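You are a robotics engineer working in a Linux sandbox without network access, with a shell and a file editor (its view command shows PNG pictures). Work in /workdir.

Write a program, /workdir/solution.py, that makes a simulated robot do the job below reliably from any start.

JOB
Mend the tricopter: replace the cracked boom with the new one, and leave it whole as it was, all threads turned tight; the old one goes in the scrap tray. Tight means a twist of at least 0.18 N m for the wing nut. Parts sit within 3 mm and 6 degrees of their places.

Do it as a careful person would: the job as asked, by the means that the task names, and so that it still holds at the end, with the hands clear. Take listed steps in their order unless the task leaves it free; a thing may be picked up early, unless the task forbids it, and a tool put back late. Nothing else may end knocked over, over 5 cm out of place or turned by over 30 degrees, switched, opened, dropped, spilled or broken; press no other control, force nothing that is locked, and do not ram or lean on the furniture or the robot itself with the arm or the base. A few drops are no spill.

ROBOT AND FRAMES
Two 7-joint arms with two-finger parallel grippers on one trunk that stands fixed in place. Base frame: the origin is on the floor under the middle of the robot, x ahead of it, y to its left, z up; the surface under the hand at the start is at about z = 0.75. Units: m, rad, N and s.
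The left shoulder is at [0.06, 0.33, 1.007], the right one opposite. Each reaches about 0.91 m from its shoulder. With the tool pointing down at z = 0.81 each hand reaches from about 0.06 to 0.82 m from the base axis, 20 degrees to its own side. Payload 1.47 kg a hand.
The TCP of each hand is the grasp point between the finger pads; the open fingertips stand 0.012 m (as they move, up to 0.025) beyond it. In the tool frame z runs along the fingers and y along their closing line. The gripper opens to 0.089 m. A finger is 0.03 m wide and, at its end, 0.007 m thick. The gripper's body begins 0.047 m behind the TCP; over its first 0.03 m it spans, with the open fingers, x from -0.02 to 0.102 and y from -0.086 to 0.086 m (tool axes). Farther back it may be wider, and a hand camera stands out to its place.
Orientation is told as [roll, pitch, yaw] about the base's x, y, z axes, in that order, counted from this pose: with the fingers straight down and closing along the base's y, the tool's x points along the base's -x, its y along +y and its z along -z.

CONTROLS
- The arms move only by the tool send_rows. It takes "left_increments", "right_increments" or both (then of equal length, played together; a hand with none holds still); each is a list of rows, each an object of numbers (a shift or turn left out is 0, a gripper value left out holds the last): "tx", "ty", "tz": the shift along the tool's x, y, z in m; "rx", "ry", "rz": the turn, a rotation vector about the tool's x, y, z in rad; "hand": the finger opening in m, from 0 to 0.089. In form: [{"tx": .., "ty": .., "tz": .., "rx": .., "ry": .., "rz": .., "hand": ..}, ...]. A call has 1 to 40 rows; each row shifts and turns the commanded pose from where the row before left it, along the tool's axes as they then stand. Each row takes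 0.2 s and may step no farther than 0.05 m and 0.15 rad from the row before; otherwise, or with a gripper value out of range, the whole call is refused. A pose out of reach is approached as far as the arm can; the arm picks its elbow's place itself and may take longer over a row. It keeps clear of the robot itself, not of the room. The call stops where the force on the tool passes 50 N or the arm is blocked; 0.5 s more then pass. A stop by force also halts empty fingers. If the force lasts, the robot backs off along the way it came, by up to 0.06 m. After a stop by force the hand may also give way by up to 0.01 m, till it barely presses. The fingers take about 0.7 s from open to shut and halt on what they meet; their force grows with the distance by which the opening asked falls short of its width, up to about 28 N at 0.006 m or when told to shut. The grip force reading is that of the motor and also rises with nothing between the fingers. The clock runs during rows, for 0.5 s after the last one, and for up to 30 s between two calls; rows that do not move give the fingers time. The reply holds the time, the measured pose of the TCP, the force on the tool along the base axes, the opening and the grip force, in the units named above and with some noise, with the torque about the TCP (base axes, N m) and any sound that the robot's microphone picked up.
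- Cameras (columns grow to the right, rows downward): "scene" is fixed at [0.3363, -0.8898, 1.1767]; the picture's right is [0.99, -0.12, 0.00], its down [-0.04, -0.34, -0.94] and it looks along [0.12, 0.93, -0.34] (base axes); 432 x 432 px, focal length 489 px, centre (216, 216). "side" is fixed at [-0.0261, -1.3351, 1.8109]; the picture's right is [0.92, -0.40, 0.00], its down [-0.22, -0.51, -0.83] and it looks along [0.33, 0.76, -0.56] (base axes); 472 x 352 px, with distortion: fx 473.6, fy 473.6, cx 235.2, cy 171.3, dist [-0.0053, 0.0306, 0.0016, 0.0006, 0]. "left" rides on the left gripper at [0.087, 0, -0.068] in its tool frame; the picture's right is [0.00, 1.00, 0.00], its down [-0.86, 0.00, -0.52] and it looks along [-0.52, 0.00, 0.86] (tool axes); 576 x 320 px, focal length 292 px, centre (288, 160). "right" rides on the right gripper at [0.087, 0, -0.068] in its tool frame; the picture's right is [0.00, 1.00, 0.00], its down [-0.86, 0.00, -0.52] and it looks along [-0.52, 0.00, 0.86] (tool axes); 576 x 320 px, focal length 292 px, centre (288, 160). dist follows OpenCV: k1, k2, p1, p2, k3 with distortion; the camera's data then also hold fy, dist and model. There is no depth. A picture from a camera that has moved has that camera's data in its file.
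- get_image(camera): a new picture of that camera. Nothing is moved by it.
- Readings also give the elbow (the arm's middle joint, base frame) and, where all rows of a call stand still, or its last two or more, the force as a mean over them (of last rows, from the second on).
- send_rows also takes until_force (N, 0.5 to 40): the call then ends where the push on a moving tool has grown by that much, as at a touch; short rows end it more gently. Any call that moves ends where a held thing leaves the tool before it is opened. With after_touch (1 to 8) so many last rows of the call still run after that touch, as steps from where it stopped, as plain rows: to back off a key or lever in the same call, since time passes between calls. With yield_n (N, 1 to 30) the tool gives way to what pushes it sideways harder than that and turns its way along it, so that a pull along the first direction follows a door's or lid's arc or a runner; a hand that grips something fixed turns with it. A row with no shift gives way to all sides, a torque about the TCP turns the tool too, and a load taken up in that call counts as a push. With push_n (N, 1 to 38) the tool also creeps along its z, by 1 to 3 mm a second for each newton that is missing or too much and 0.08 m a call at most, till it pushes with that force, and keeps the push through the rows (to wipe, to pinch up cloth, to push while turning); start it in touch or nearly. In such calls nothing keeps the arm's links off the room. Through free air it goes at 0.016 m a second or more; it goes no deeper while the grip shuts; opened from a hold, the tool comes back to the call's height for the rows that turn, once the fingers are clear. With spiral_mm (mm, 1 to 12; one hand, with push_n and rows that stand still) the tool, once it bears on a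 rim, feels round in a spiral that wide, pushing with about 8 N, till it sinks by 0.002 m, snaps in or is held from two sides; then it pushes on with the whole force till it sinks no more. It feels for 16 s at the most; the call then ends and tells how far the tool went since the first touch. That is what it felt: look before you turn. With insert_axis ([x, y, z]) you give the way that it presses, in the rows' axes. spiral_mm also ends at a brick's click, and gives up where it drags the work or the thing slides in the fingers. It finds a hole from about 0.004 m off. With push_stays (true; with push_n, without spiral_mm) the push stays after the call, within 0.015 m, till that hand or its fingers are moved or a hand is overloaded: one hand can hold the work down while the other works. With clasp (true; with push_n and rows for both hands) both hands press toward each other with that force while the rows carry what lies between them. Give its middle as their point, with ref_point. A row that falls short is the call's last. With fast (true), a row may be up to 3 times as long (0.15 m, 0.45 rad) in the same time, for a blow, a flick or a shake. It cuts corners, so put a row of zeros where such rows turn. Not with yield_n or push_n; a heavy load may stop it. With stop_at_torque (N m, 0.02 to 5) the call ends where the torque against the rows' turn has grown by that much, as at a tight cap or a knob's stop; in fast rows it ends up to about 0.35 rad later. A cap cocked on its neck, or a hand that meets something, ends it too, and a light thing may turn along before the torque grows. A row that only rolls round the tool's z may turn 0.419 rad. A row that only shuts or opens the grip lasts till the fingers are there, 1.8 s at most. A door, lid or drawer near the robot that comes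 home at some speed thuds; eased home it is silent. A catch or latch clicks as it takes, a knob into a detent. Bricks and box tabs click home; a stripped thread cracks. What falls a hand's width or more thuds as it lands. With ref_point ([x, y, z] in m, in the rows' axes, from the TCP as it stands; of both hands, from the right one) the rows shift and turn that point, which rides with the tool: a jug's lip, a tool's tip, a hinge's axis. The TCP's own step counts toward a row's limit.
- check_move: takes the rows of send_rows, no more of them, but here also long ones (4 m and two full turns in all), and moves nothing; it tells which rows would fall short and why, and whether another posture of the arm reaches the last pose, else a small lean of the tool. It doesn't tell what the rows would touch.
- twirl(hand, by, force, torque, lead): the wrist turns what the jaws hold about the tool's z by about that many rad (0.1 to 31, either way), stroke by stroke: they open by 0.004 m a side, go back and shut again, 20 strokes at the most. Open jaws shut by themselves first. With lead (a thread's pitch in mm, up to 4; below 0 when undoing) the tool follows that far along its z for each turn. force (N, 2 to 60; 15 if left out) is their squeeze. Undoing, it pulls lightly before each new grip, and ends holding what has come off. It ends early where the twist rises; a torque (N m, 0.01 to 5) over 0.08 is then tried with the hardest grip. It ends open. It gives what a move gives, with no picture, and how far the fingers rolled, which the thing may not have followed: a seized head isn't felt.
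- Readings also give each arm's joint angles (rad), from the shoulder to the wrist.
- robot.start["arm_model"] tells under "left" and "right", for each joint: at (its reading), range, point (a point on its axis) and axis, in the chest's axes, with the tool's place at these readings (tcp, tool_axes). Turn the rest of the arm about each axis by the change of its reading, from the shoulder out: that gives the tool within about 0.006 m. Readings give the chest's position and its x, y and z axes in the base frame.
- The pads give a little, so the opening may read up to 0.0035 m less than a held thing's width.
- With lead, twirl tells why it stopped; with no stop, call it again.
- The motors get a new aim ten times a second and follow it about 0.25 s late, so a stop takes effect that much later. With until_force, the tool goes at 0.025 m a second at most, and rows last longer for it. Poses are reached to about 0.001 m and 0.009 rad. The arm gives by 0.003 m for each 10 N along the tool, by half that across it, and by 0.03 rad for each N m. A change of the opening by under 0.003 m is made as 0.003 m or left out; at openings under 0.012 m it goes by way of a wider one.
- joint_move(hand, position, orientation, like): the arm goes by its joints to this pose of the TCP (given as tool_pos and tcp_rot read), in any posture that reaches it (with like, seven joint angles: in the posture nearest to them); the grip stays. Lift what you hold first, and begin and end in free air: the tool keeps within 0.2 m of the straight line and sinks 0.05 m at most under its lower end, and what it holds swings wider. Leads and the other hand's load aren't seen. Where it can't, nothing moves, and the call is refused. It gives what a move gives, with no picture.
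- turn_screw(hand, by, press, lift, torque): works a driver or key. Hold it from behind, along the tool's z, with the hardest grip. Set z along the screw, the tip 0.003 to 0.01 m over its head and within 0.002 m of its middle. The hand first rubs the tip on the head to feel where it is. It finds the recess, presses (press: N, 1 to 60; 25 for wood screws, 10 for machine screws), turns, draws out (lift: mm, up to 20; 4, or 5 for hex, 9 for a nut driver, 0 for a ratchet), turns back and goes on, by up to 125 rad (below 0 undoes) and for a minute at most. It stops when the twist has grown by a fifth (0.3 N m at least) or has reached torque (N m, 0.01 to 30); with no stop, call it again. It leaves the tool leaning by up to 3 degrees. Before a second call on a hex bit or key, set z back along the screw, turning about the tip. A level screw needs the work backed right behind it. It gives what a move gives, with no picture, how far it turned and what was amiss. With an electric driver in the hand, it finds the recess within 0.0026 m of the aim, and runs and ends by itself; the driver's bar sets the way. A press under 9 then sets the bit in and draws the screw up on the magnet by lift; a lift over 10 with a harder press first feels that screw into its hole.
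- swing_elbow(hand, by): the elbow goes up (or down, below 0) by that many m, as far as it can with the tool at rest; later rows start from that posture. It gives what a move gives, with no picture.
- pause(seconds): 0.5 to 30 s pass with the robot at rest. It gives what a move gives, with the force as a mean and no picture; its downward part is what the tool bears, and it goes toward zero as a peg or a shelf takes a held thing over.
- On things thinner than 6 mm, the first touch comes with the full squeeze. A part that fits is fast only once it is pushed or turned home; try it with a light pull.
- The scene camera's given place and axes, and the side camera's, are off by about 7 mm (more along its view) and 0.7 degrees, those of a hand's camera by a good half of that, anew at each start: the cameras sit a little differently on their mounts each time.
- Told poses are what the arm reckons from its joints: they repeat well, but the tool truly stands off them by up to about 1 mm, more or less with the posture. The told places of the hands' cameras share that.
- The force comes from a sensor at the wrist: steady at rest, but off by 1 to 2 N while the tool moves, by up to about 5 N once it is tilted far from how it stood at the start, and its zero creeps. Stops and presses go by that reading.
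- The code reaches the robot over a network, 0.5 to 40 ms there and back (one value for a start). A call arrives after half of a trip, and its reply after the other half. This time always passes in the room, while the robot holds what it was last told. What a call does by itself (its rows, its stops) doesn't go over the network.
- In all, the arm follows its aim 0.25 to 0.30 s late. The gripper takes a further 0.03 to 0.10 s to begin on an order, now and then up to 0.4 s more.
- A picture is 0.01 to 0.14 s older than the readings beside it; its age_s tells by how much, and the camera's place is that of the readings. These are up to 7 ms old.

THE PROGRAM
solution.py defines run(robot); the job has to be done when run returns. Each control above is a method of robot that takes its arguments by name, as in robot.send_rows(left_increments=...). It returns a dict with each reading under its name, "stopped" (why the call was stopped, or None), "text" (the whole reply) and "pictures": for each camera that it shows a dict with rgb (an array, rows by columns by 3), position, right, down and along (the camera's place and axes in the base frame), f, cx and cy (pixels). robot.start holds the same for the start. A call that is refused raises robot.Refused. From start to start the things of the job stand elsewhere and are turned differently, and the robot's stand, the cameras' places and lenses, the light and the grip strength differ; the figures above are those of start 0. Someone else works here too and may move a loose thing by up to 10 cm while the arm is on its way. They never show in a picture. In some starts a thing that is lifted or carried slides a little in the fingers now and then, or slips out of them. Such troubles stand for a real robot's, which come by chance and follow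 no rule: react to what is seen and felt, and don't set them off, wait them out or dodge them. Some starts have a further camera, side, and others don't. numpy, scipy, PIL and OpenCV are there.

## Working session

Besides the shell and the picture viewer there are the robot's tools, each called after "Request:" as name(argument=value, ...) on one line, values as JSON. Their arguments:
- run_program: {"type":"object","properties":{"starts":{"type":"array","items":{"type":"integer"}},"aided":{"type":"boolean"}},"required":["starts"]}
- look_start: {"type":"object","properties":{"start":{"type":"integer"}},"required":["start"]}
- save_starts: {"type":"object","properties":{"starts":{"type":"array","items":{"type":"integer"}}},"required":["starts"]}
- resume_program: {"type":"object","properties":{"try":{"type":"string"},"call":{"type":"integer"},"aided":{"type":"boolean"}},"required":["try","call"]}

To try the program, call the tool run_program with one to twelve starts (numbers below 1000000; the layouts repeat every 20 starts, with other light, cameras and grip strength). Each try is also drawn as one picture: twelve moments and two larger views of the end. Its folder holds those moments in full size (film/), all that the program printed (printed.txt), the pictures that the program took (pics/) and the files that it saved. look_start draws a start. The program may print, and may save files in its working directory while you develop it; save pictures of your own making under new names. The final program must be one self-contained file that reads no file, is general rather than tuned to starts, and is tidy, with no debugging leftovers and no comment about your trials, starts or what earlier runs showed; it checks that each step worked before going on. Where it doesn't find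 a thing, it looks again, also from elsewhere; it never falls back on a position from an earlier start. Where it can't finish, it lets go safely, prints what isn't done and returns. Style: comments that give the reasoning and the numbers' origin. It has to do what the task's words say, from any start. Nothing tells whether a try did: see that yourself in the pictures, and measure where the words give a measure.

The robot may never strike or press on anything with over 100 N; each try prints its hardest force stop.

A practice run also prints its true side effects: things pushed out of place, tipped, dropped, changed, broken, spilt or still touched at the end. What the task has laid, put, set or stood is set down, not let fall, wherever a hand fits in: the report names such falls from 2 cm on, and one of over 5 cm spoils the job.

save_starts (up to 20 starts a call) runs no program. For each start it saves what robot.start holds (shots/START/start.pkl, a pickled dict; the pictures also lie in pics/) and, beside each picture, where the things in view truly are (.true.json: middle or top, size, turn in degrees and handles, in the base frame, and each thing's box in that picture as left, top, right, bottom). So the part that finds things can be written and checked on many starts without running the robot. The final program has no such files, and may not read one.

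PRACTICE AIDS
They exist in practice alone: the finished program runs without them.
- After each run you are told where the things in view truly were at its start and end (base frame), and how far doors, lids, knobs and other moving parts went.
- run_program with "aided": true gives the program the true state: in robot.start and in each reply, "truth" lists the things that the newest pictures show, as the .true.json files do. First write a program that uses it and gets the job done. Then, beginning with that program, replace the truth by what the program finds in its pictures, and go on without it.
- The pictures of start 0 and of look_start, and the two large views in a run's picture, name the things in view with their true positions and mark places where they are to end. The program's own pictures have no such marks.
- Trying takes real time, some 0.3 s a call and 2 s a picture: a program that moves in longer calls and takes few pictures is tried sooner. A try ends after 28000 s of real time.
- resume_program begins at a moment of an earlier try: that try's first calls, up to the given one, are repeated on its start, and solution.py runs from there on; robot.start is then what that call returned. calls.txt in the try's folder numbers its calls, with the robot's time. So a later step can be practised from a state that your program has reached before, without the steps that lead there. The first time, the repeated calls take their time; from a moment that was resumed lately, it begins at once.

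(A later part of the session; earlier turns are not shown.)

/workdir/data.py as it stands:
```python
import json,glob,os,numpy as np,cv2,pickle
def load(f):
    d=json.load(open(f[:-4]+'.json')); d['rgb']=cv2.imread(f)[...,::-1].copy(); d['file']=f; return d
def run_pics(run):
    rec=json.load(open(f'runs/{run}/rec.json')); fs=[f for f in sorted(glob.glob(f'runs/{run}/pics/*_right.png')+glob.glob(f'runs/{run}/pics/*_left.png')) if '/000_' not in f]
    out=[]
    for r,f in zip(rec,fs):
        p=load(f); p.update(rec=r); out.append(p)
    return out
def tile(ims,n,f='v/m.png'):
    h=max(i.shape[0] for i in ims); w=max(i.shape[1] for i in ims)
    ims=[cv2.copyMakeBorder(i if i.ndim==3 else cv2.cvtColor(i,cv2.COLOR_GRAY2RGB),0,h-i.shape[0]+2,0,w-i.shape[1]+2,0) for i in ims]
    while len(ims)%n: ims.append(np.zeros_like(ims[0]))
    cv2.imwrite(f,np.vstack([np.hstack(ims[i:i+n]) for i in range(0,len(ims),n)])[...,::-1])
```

View /workdir/v/m.png

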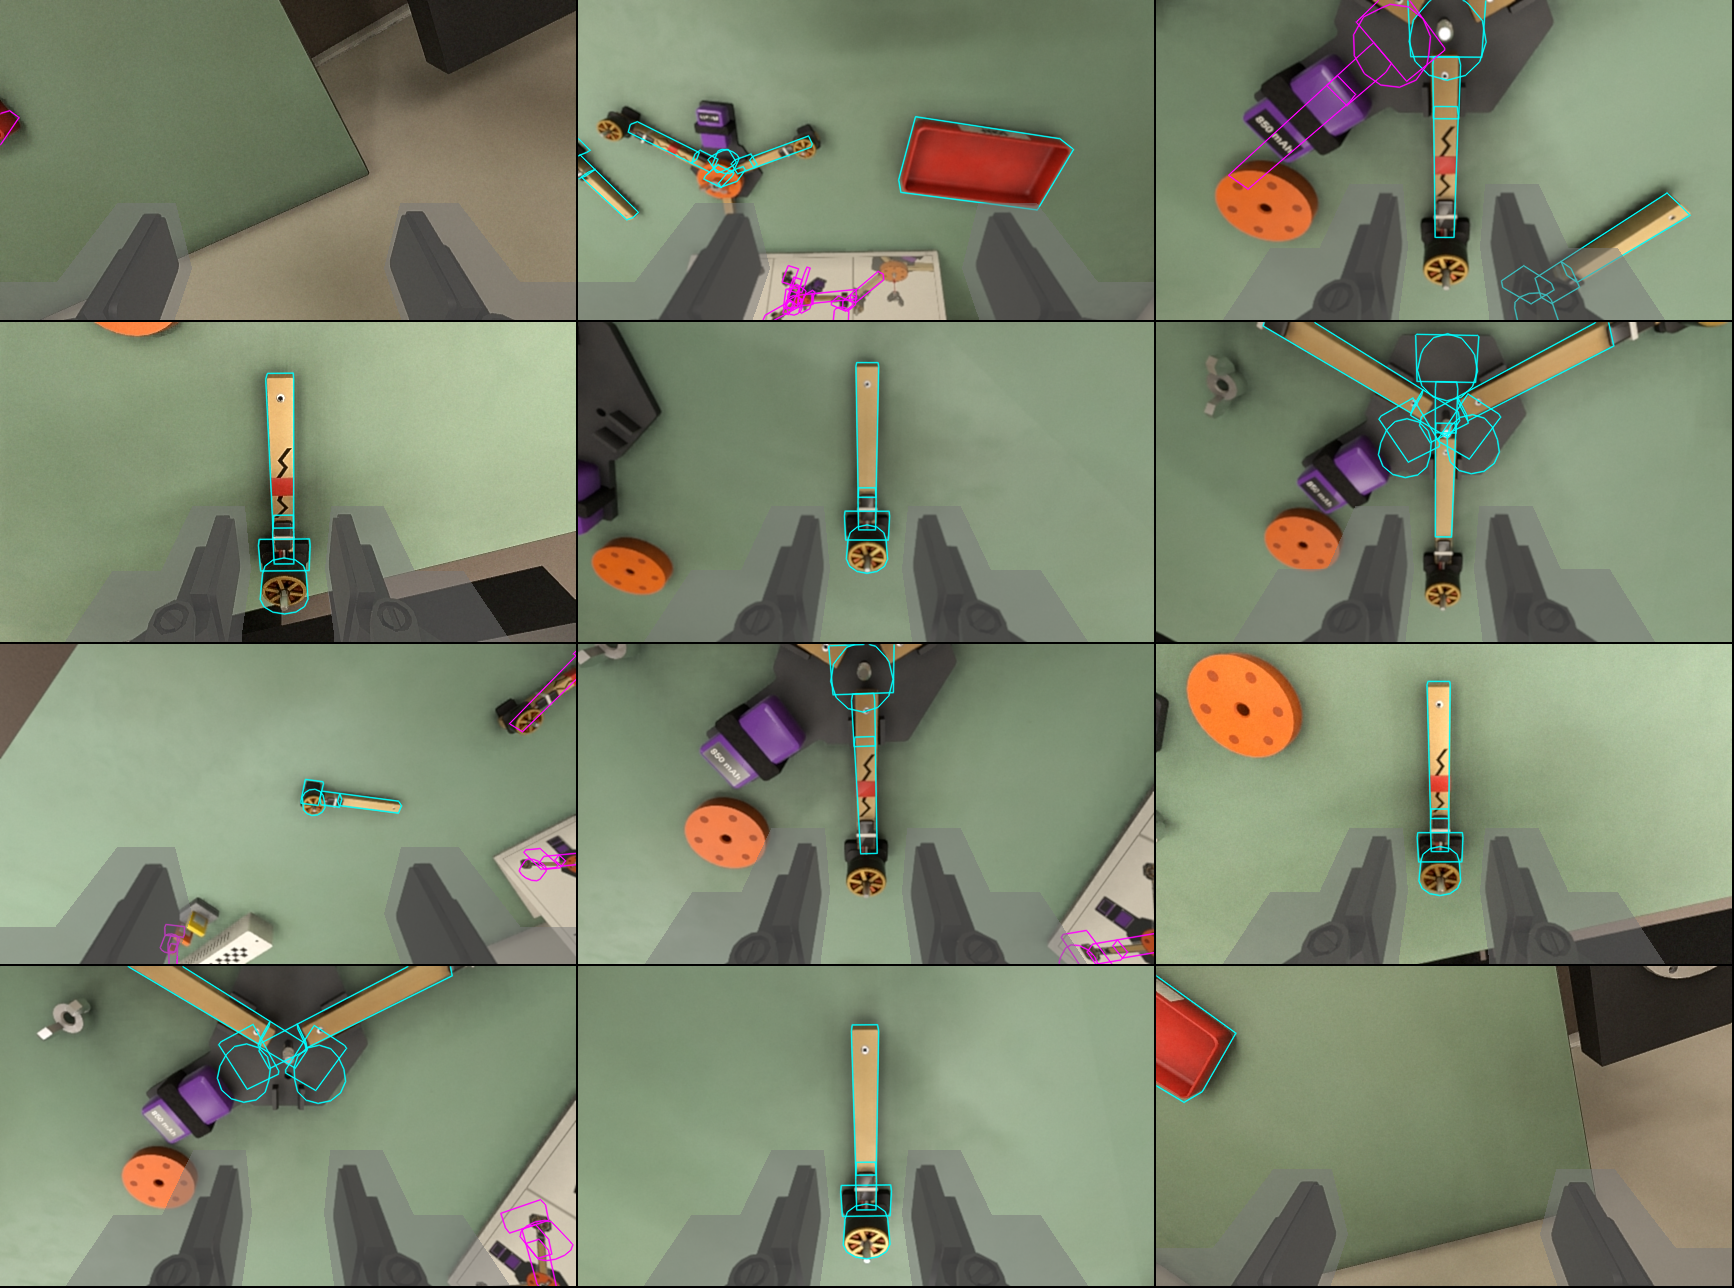

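```bash
cd /workdir && ls -la && wc -l see.py m1.py p1.py t3.py e11.py data.py && cat see.py
```

```text
total 168
drwxr-xr-x  7 agent agent  4096 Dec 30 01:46 .
drwxr-xr-x 22 root  root   4096 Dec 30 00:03 ..
-rw-r--r--  1 agent agent  1011 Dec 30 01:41 cs.py
-rw-r--r--  1 agent agent   836 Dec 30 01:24 data.py
-rw-r--r--  1 agent agent  1168 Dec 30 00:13 e1.py
-rw-r--r--  1 agent agent  1210 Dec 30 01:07 e10.py
-rw-r--r--  1 agent agent  2842 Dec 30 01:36 e11.py
-rw-r--r--  1 agent agent  1129 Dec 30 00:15 e2.py
-rw-r--r--  1 agent agent  2375 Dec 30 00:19 e3.py
-rw-r--r--  1 agent agent  1176 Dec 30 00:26 e4.py
-rw-r--r--  1 agent agent   588 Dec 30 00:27 e5.py
-rw-r--r--  1 agent agent  1946 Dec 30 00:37 e6.py
-rw-r--r--  1 agent agent  2103 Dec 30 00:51 e7.py
-rw-r--r--  1 agent agent  1419 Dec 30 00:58 e8.py
-rw-r--r--  1 agent agent  1261 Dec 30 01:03 e9.py
-rw-r--r--  1 agent agent  1444 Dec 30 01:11 lay.py
-rw-r--r--  1 agent agent  3942 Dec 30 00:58 lib0.py
-rw-r--r--  1 agent agent   943 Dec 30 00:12 lst.py
-rw-r--r--  1 agent agent  4300 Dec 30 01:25 m1.py
-rw-r--r--  1 agent agent   653 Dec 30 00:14 mont.py
-rw-r--r--  1 agent agent  9523 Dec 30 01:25 p1.py
drwxr-xr-x  2 agent agent  4096 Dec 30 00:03 pics
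-rw-r--r--  1 agent agent  1160 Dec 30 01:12 rect.py
drwxr-xr-x 22 agent agent  4096 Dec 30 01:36 runs
-rw-r--r--  1 agent agent 17926 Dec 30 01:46 see.py
drwxr-xr-x 22 agent agent  4096 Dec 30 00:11 shots
-rw-r--r--  1 agent agent  7142 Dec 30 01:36 solution.py
drwxr-xr-x  3 agent agent  4096 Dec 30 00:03 start0
-rw-r--r--  1 agent agent  1141 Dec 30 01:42 t1.py
-rw-r--r--  1 agent agent  1549 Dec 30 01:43 t2.py
-rw-r--r--  1 agent agent  2599 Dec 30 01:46 t3.py
drwxr-xr-x  2 agent agent  4096 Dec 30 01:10 v
-rw-r--r--  1 agent agent  5115 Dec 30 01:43 v1.py
  439 see.py
   74 m1.py
  164 p1.py
   49 t3.py
   49 e11.py
   14 data.py
  789 total
import math

import cv2
import numpy as np
from scipy.optimize import least_squares
from scipy.spatial.transform import Rotation

# ---------------------------------------------------------------- frames

FLIP = np.diag([-1.0, 1.0, -1.0])      # tool axes at roll = pitch = yaw = 0
UP = np.array([0.0, 0.0, 1.0])
THIRD = 2 * math.pi / 3


def wrap(angle, period=2 * math.pi):
    return (angle + period / 2) % period - period / 2


def heading(yaw):
    return np.array([math.cos(yaw), math.sin(yaw), 0.0])


def at(p, z):
    return np.array([p[0], p[1], z], float)


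def apart(a, b):
    return math.hypot(a[0] - b[0], a[1] - b[1])


def frame(p, yaw=0.0, pitch=0.0, roll=0.0):
    T = np.eye(4)
    T[:3, :3] = Rotation.from_euler('xyz', [roll, pitch, yaw]).as_matrix()
    T[:3, 3] = p
    return T


def place(T, points):
    return np.asarray(points, float) @ T[:3, :3].T + T[:3, 3]


def origin(T):
    return T[:3, 3].copy()


def yaw_of(T):
    return math.atan2(T[1, 0], T[0, 0])


def nudged(T, x):
    """T shifted over the table by x[0], x[1] and turned about the vertical by x[2]."""
    c, s = math.cos(x[2]), math.sin(x[2])
    N = T.copy()
    N[:2, :3] = np.array([[c, -s], [s, c]]) @ T[:2, :3]
    N[:2, 3] += x[:2]
    return N


def box(xs, ys, zs):
    return np.array([(x, y, z) for x in xs for y in ys for z in zs], float)


def ring(radius, z, n, x=0.0, phase=0.0):
    a = phase + np.arange(n) * 2 * math.pi / n
    return np.stack([x + radius * np.cos(a), radius * np.sin(a), np.full(n, float(z))], 1)


def drum(radius, zs, n=16, x=0.0, phase=0.0):
    return np.vstack([ring(radius, z, n, x, phase) for z in zs])


# ---------------------------------------------------------------- the parts

PLATE = drum(0.0505, (0.0, 0.006), 6, phase=math.pi / 6)
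PIN_R = 0.021
BATTERY = place(frame((0, 0, 0), -math.pi / 3), box((0.047, 0.095), (-0.015, 0.015), (0.006, 0.028)))
WOOD = box((-0.009, 0.074), (-0.006, 0.006), (0.006, 0.018))
NECK = box((0.074, 0.099), (-0.006, 0.006), (0.006, 0.022))
MOTOR = drum(0.014, (0.019, 0.038), 12, x=0.111)
FOOT = box((0.099, 0.123), (-0.017, 0.017), (0.0, 0.006))
RIVET = np.array([0.0, 0.0, 0.018])
DISC = drum(0.0275, (0.0, 0.012))
DOTS = ring(0.0198, 0.012, 6)
TRAY = box((-0.1, 0.1), (-0.05, 0.05), (0.0, 0.03))


def lying(side):
    """A boom on its side rests on its inner end, the foot's edge and the motor."""
    return frame((0, 0, 0.006), 0, -0.085) @ frame((0, 0, 0), roll=side * 1.66) @ frame((0, 0, -0.012))


# ---------------------------------------------------------------- pictures

class View:
    def __init__(self, picture, mount, gap):
        self.f = picture['f']
        self.centre = np.array([picture['cx'], picture['cy']])
        self.told = np.array(picture['position']), np.array([picture[k] for k in ('right', 'down', 'along')]).T
        self.remount(mount)
        rgb = np.asarray(picture['rgb'], np.float32)
        r, g, b = rgb.transpose(2, 0, 1)
        greenish = (g > r) & (g > 1.05 * b) & (g > 50)
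        cloth = np.median(rgb[greenish], 0) if greenish.sum() > 2000 else np.float32([135, 155, 125])
        self.norm = rgb / (cloth * np.float32([1.2, 1.0, 1.09]))
        self.warm = self.norm[..., 0] - self.norm[..., 2]
        r, g, b = cv2.GaussianBlur(self.norm, (0, 0), 0.7).transpose(2, 0, 1) + 0.01
        sat, hue = (r - b) / r, (g - b) / np.maximum(r - b, 1e-3)
        self.open = ~self.fingers(gap, r.shape)
        self.green = (g - r) / np.maximum(g, 0.3) / 0.167
        self.table = (self.green > 0.55) & (abs(b / g - 0.917) < 0.1) & (g > 0.33)
        vivid = r - b > 0.1
        self.wood = vivid & (sat > 0.2) & (hue > 0.46) & (hue < 0.95)
        self.orange = vivid & (sat > 0.42) & (hue <= 0.46) & (hue > 0.04 + 0.2 * sat)
        self.red = vivid & (sat > 0.42) & (hue <= 0.04 + 0.2 * sat)
        self.purple = (b > 1.35 * g) & (r > 1.1 * g) & (b > 0.3)
        plain = ~(self.table | vivid | self.purple) & self.open
        self.dark = plain & (g < 0.6)
        self.pale = plain & (g > 0.45) & (abs(self.green) < 0.55)

    def remount(self, mount):
        p, axes = self.told
        self.eye = p + axes @ mount[:3]
        self.axes = axes @ Rotation.from_rotvec(mount[3:]).as_matrix()

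    def fingers(self, gap, shape):
        axes = np.array([[0.0, 1.0, 0.0], [-0.8559, 0.0, -0.5172], [-0.5172, 0.0, 0.8559]]).T
        mask = np.zeros(shape, np.uint8)
        for s in (-1, 1):
            inner = gap / 2 - 0.003
            for part in (box((-0.018, 0.018), (s * inner, s * (inner + 0.021)), (-0.04, fingertip(gap) + 0.003)),
                         box((-0.018, 0.018), (s * inner, s * (inner + 0.036)), (-0.045, fingertip(gap) - 0.03))):
                q = (part - (0.087, 0.0, -0.068)) @ axes
                uv = self.centre + self.f * q[:, :2] / q[:, 2:]
                cv2.fillConvexPoly(mask, cv2.convexHull(uv.astype(np.int32)), 1)
        return mask > 0

    def pixels(self, points):
        q = (np.asarray(points) - self.eye) @ self.axes
        return self.centre + self.f * q[..., :2] / np.maximum(q[..., 2:], 0.02)

    def onto(self, uv, z):
        d = (np.asarray(uv, float) - self.centre) / self.f
        d = np.concatenate([d, np.ones_like(d[..., :1])], -1) @ self.axes.T
        return self.eye + d * (z - self.eye[2]) / np.minimum(d[..., 2:], -0.05)

    def sample(self, layer, uv, border=cv2.BORDER_CONSTANT):
        uv = np.asarray(uv, np.float32)
        flat = uv.reshape(-1, uv.shape[-2], 2)
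        out = cv2.remap(np.asarray(layer, np.float32), flat[..., 0], flat[..., 1], cv2.INTER_LINEAR, borderMode=border)
        return out.reshape(uv.shape[:-1])

    def share(self, layer, points):
        return float(self.sample(layer, self.pixels(points)).mean())

    def patch(self, centre, half, step):
        s = np.arange(-round(half / step), round(half / step) + 1) * step
        points = np.stack([*np.meshgrid(centre[0] + s, centre[1] + s), np.full((len(s), len(s)), centre[2])], -1)
        return points, self.pixels(points)

    def hull(self, points):
        uv = self.pixels(points)
        return uv, cv2.convexHull(uv.astype(np.float32), returnPoints=False)[:, 0]


def fingertip(gap):
    swing = 0.0355 - (0.089 - gap) / 2
    return math.sqrt(0.055 ** 2 - swing ** 2) - 0.030


def blobs(mask, least):
    n, labels, stats, _ = cv2.connectedComponentsWithStats(mask.astype(np.uint8))
    return [np.argwhere(labels == i)[:, ::-1] for i in range(1, n) if stats[i, cv2.CC_STAT_AREA] >= least]


class Evidence:
    """A map of +1 for and -1 against a part, ready to be summed over outlines."""

    def __init__(self, view, weight):
        self.view = view
        padded = np.pad(np.asarray(weight, np.float32), 1)
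        self.sums = np.cumsum(padded, 1)

    def polygon(self, uv):
        step = np.roll(uv, -1, 0) - uv
        n = int(min(60, max(3, np.abs(step[:, 1]).max() / 2)))
        t = (np.arange(n)[:, None] + 0.5) / n
        rim = uv[:, None] + t * step[:, None] + (0.5, 1.0)
        return float(self.view.sample(self.sums, rim, cv2.BORDER_REPLICATE).mean(1) @ step[:, 1])

    def __call__(self, points):
        uv, hull = self.view.hull(points)
        return self.polygon(uv[hull])


def area(view, points):
    uv, hull = view.hull(points)
    return max(1.0, cv2.contourArea(uv[hull].astype(np.float32)))


def climb(score, start, steps, rounds, move=nudged):
    """Pattern search: try a step each way in each direction, halve the steps when none helps."""
    x, steps = np.zeros(len(steps)), np.diag(steps)
    best = score(start)
    for _ in range(rounds):
        for _ in range(25):
            before = best
            for step in (*steps, *-steps):
                value = score(move(start, x + step))
                if value > best + 1e-6:
                    best, x = value, x + step
            if best == before:
                break
        steps = steps / 2
    return best, move(start, x)


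def edges(view, layer, corners, T, reach, contrast, keep):
    uv, hull = view.hull(place(T, corners))
    points, normals = [], []
    for a, b in zip(hull, np.roll(hull, -1)):
        side = uv[b] - uv[a]
        n = int(min(60, np.linalg.norm(side) / 3))
        if n > 2:
            t = (np.arange(1, n - 1)[:, None] + 0.5) / n
            points.append(corners[a] + t * (corners[b] - corners[a]))
            normals.append(np.tile(np.array([side[1], -side[0]]) / np.linalg.norm(side), (len(t), 1)))
    if not points:
        return np.zeros((0, 3)), np.zeros((0, 2)), np.zeros((0, 2))
    points, normals = np.vstack(points), np.vstack(normals)
    uv = view.pixels(place(T, points))
    s = np.arange(-reach - 3, reach + 3.1, 0.5)
    profile = view.sample(layer, uv[:, None] + s[:, None] * normals[:, None])
    fall = profile[:, :-6] - profile[:, 6:]
    peak = fall[:, 3:-3].argmax(1) + 3
    top = fall[np.arange(len(fall)), peak]
    weight = np.clip(fall - 0.6 * top[:, None], 1e-9, None) * (abs(np.arange(fall.shape[1]) - peak[:, None]) <= 4)
    found = uv + (weight @ s[3:-3] / weight.sum(1))[:, None] * normals
    inside = (np.abs(found - view.centre) < view.centre - 5).all(1)
    good = (top > contrast) & inside & keep(points, found, normals)
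    return points[good], normals[good], found[good]


def edge_misses(view, T, found):
    points, normals, uv = found
    return ((view.pixels(place(T, points)) - uv) * normals).sum(1)


def solve(misses, x, scale=0.01):
    return least_squares(misses, x, x_scale=scale, loss='cauchy', f_scale=0.7).x


def spot(view, layer, centre, half, gap_px):
    """Middle of a small spot that is lower in the layer than a ring round it."""
    points, uv = view.patch(centre, half, 0.00025)
    values = cv2.GaussianBlur(view.sample(layer, uv), (0, 0), 1.5)
    a = np.arange(12) * math.pi / 6
    around = np.min([np.roll(values, (round(gap_px * math.sin(k)), round(gap_px * math.cos(k))), (0, 1)) for k in a], 0)
    dip = cv2.GaussianBlur(np.clip(around - values, 0, None), (0, 0), 3.0)[gap_px:-gap_px, gap_px:-gap_px]
    i, j = np.array(np.unravel_index(dip.argmax(), dip.shape)) + gap_px
    if dip.max() < 0.25 * around[i, j] or around[i, j] < 0.12:
        return None
    window = np.s_[i - gap_px:i + gap_px + 1, j - gap_px:j + gap_px + 1]
    weight = np.clip(0.7 * around[i, j] - values[window], 0, 0.4 * around[i, j])
    weight *= np.linalg.norm(points[window] - points[i, j], axis=2) < gap_px * 0.00025
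    return view.pixels((weight[..., None] * points[window]).sum((0, 1)) / max(weight.sum(), 1e-9))


# ---- clamp disc

def find_dots(view, near):
    points, uv = view.patch(near, 0.042, 0.0004)
    red = cv2.GaussianBlur(view.sample(view.norm[..., 0], uv), (0, 0), 1.0)
    orange = view.sample(view.orange, uv)
    shifts = [(round(10 * math.sin(a)), round(10 * math.cos(a))) for a in np.arange(12) * math.pi / 6]
    around = np.min([np.roll(red, s, (0, 1)) for s in shifts], 0)
    within = np.min([np.roll(orange, s, (0, 1)) for s in shifts], 0) > 0.5
    dip = cv2.GaussianBlur(np.clip(1 - red / np.maximum(around, 0.1), 0, 0.3) * within, (0, 0), 2.0)
    dots = []
    for i, j in np.argwhere((dip == cv2.dilate(dip, np.ones((9, 9)))) & (dip > 0.03)):
        if 8 < min(i, j) and max(i, j) < len(red) - 9:
            window = np.s_[i - 8:i + 9, j - 8:j + 9]
            weight = around[i, j] - red[window]
            weight = np.clip(weight - 0.35 * weight.max(), 1e-9, None)
            dots.append((weight[..., None] * points[window]).sum((0, 1)) / weight.sum())
    dots = np.array(dots)
    best = (3.0, None)
    for a in dots:
        for b in dots:
            for steps in (1, 2, 3):
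                chord, half = b - a, steps * math.pi / 6
                c = (a + b) / 2 + np.cross(UP, chord) / 2 / math.tan(half)
                if abs(apart(a, c) / DOTS[0, 0] - 1) > 0.2 or apart(c, near) > 0.016:
                    continue
                T = frame(c - (0, 0, DOTS[0, 2]), math.atan2(a[1] - c[1], a[0] - c[0]))
                gaps = np.linalg.norm(place(T, ring(apart(a, c), DOTS[0, 2], 6))[:, None] - dots, axis=2)
                hit = gaps.min(1) < 0.0025
                score = hit.sum() - 100 * gaps.min(1)[hit].sum()
                if score > best[0]:
                    best = score, (T, DOTS[hit], view.pixels(dots[gaps.argmin(1)[hit]]))
    return best[1]


def orange_spots(view, z):
    """Middles of the orange patches that have the disc's size if they lie at height z."""
    found = []
    for blob in blobs(cv2.morphologyEx(view.orange.astype(np.uint8), cv2.MORPH_OPEN, np.ones((3, 3))), 120):
        (x, y), radius = cv2.minEnclosingCircle(view.onto(blob, z)[:, :2].astype(np.float32) * 1000)
        if 20 < radius < 42:
            found.append(np.array([x / 1000, y / 1000, z]))
    return found


def find_disc(view, z):
    """The disc lying flat with its underside at z: (pose, dots of the model, their pixels)."""
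    for near in orange_spots(view, z + 0.01):
        found = find_dots(view, at(near, z + DOTS[0, 2]))
        if found:
            T, dots, uv = found
            T = nudged(T, solve(lambda x: (view.pixels(place(nudged(T, x), dots)) - uv).ravel(), np.zeros(3)))
            return T, dots, uv
    return None


# ---- booms

def boom_score(view):
    wood = Evidence(view, 1.0 * (view.wood | view.red) - (view.table | view.purple | view.orange) - 0.5 * view.pale)
    black = Evidence(view, 1.0 * view.dark + 0.3 * (view.wood | view.orange | view.red) - view.table - view.purple)

    def score(T):
        return wood(place(T, WOOD)) + sum(share * black(place(T, part)) for part, share in
                                          ((NECK, 0.6), (MOTOR, 0.8), (FOOT, 0.4)))
    return score


def boom_size(view, T):
    return sum(share * area(view, place(T, part)) for part, share in ((WOOD, 1), (NECK, 0.6), (MOTOR, 0.8), (FOOT, 0.4)))


def find_booms(view, z, wanted=lambda p: True):
    """Booms that stand or lie at height z, as (quality, pose); quality is the share of the outline that fits."""
    score, found = boom_score(view), []
    stick = cv2.morphologyEx((view.wood | view.red).astype(np.uint8), cv2.MORPH_CLOSE, np.ones((5, 5)))
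    for blob in blobs(stick, 60):
        points = view.onto(blob, z + 0.015)
        middle = points.mean(0)
        spread, axes = np.linalg.eigh(np.cov(points[:, :2].T))
        length, width = np.sqrt(12 * np.maximum(spread[::-1], 0))
        if not (0.028 < length < 0.19 and width < 0.036 and length > 1.8 * width and wanted(middle)):
            continue
        tries = []
        for yaw in math.atan2(axes[1, 1], axes[0, 1]) + np.array([0, math.pi]):
            for rest in (np.eye(4), lying(1), lying(-1)):
                seeds = [frame(at(middle - s * heading(yaw), z), yaw) @ rest for s in np.arange(0.0, 0.075, 0.008)]
                tries.append(climb(score, max(seeds, key=score), (0.003, 0.003, 0.05), 2, boom_nudged))
        value, T = climb(score, max(tries, key=lambda t: t[0])[1], (0.001, 0.001, 0.015), 3, boom_nudged)
        found.append((value / boom_size(view, T), T))
    return sorted(found, key=lambda f: -f[0])


def boom_nudged(T, x):
    """Along and across the boom, turning about its middle, which keeps the search's directions apart."""
    u = heading(yaw_of(T))
    v = np.cross(UP, u)
    return nudged(T, [*(x[0] * u + (x[1] - 0.055 * x[2]) * v)[:2], x[2]])


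def upright(T):
    return T[2, 2] > 0.9


def find_rivet(view, T, half=0.009):
    return spot(view, view.warm, place(T, RIVET), half, 14)


def wood_edges(view, T, reach):
    def keep(points, uv, normals):
        return (points[:, 0] < 0.07) & (view.sample(view.orange, uv + 4 * normals) < 0.5) & \
            (view.sample(view.wood, uv - 3 * normals) > 0.5)
    return edges(view, view.warm, WOOD, T, reach, 0.1, keep)


def fit_boom(view, T, move=nudged, loose=(0.01, 0.01, 0.2)):
    x = np.zeros(len(loose))
    rivet = find_rivet(view, T)
    for reach in (6, 3):
        found = wood_edges(view, move(T, x), reach)

        def misses(x):
            N = move(T, x)
            dot = [] if rivet is None else np.tile(view.pixels(place(N, RIVET)) - rivet, 6)
            return np.r_[edge_misses(view, N, found), dot, x / loose]
        x = solve(misses, x)
    return move(T, x), rivet is not None, len(found[0])


# ---- hub

def seat(hub, k=0):
    return hub @ frame((0, 0, 0), k * THIRD) @ frame((PIN_R, 0, 0))


def hub_score(view):
    wood = Evidence(view, 1.0 * (view.wood | view.red) - view.table - view.purple)
    plate = Evidence(view, 1.0 * (view.open & ~view.table) - view.table)
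    battery = Evidence(view, 1.0 * view.purple - view.table - view.wood)

    def score(T):
        return plate(place(T, PLATE)) + battery(place(T, BATTERY)) + sum(wood(place(seat(T, k), WOOD)) for k in (1, 2))
    return score


def fit_hub(view, T):
    def keep(points, uv, normals):
        return (view.sample(view.table, uv + 4 * normals) > 0.5) & \
            (view.sample(view.dark | view.pale, uv - 3 * normals) > 0.5)
    x = np.zeros(3)
    for reach in (6, 3):
        found = edges(view, -view.norm[..., 1], PLATE, nudged(T, x), reach, 0.1, keep)
        x = solve(lambda x: np.r_[edge_misses(view, nudged(T, x), found), x / (0.01, 0.01, 0.2)], x)
    T = nudged(T, x)
    return T, int((abs(edge_misses(view, T, found)) < 1).sum())


# ---- tray

def find_tray(view, z, prior=None):
    evidence = Evidence(view, 1.0 * view.red - view.table)

    def score(T):
        return evidence(place(T, TRAY)) - (0 if prior is None else 2000 * apart(origin(T), origin(prior)))
    seeds = [] if prior is None else [prior]
    for blob in blobs(view.red, 600):
        middle = view.onto(blob, z + 0.02).mean(0)
        seeds += [frame(at(middle, z), yaw) for yaw in np.arange(4) * math.pi / 4]
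    if not seeds:
        return None
    _, T = max((climb(score, T, (0.02, 0.02, 0.2), 5) for T in seeds), key=lambda t: t[0])
    return evidence(place(T, TRAY)) / area(view, place(T, TRAY)), T
```

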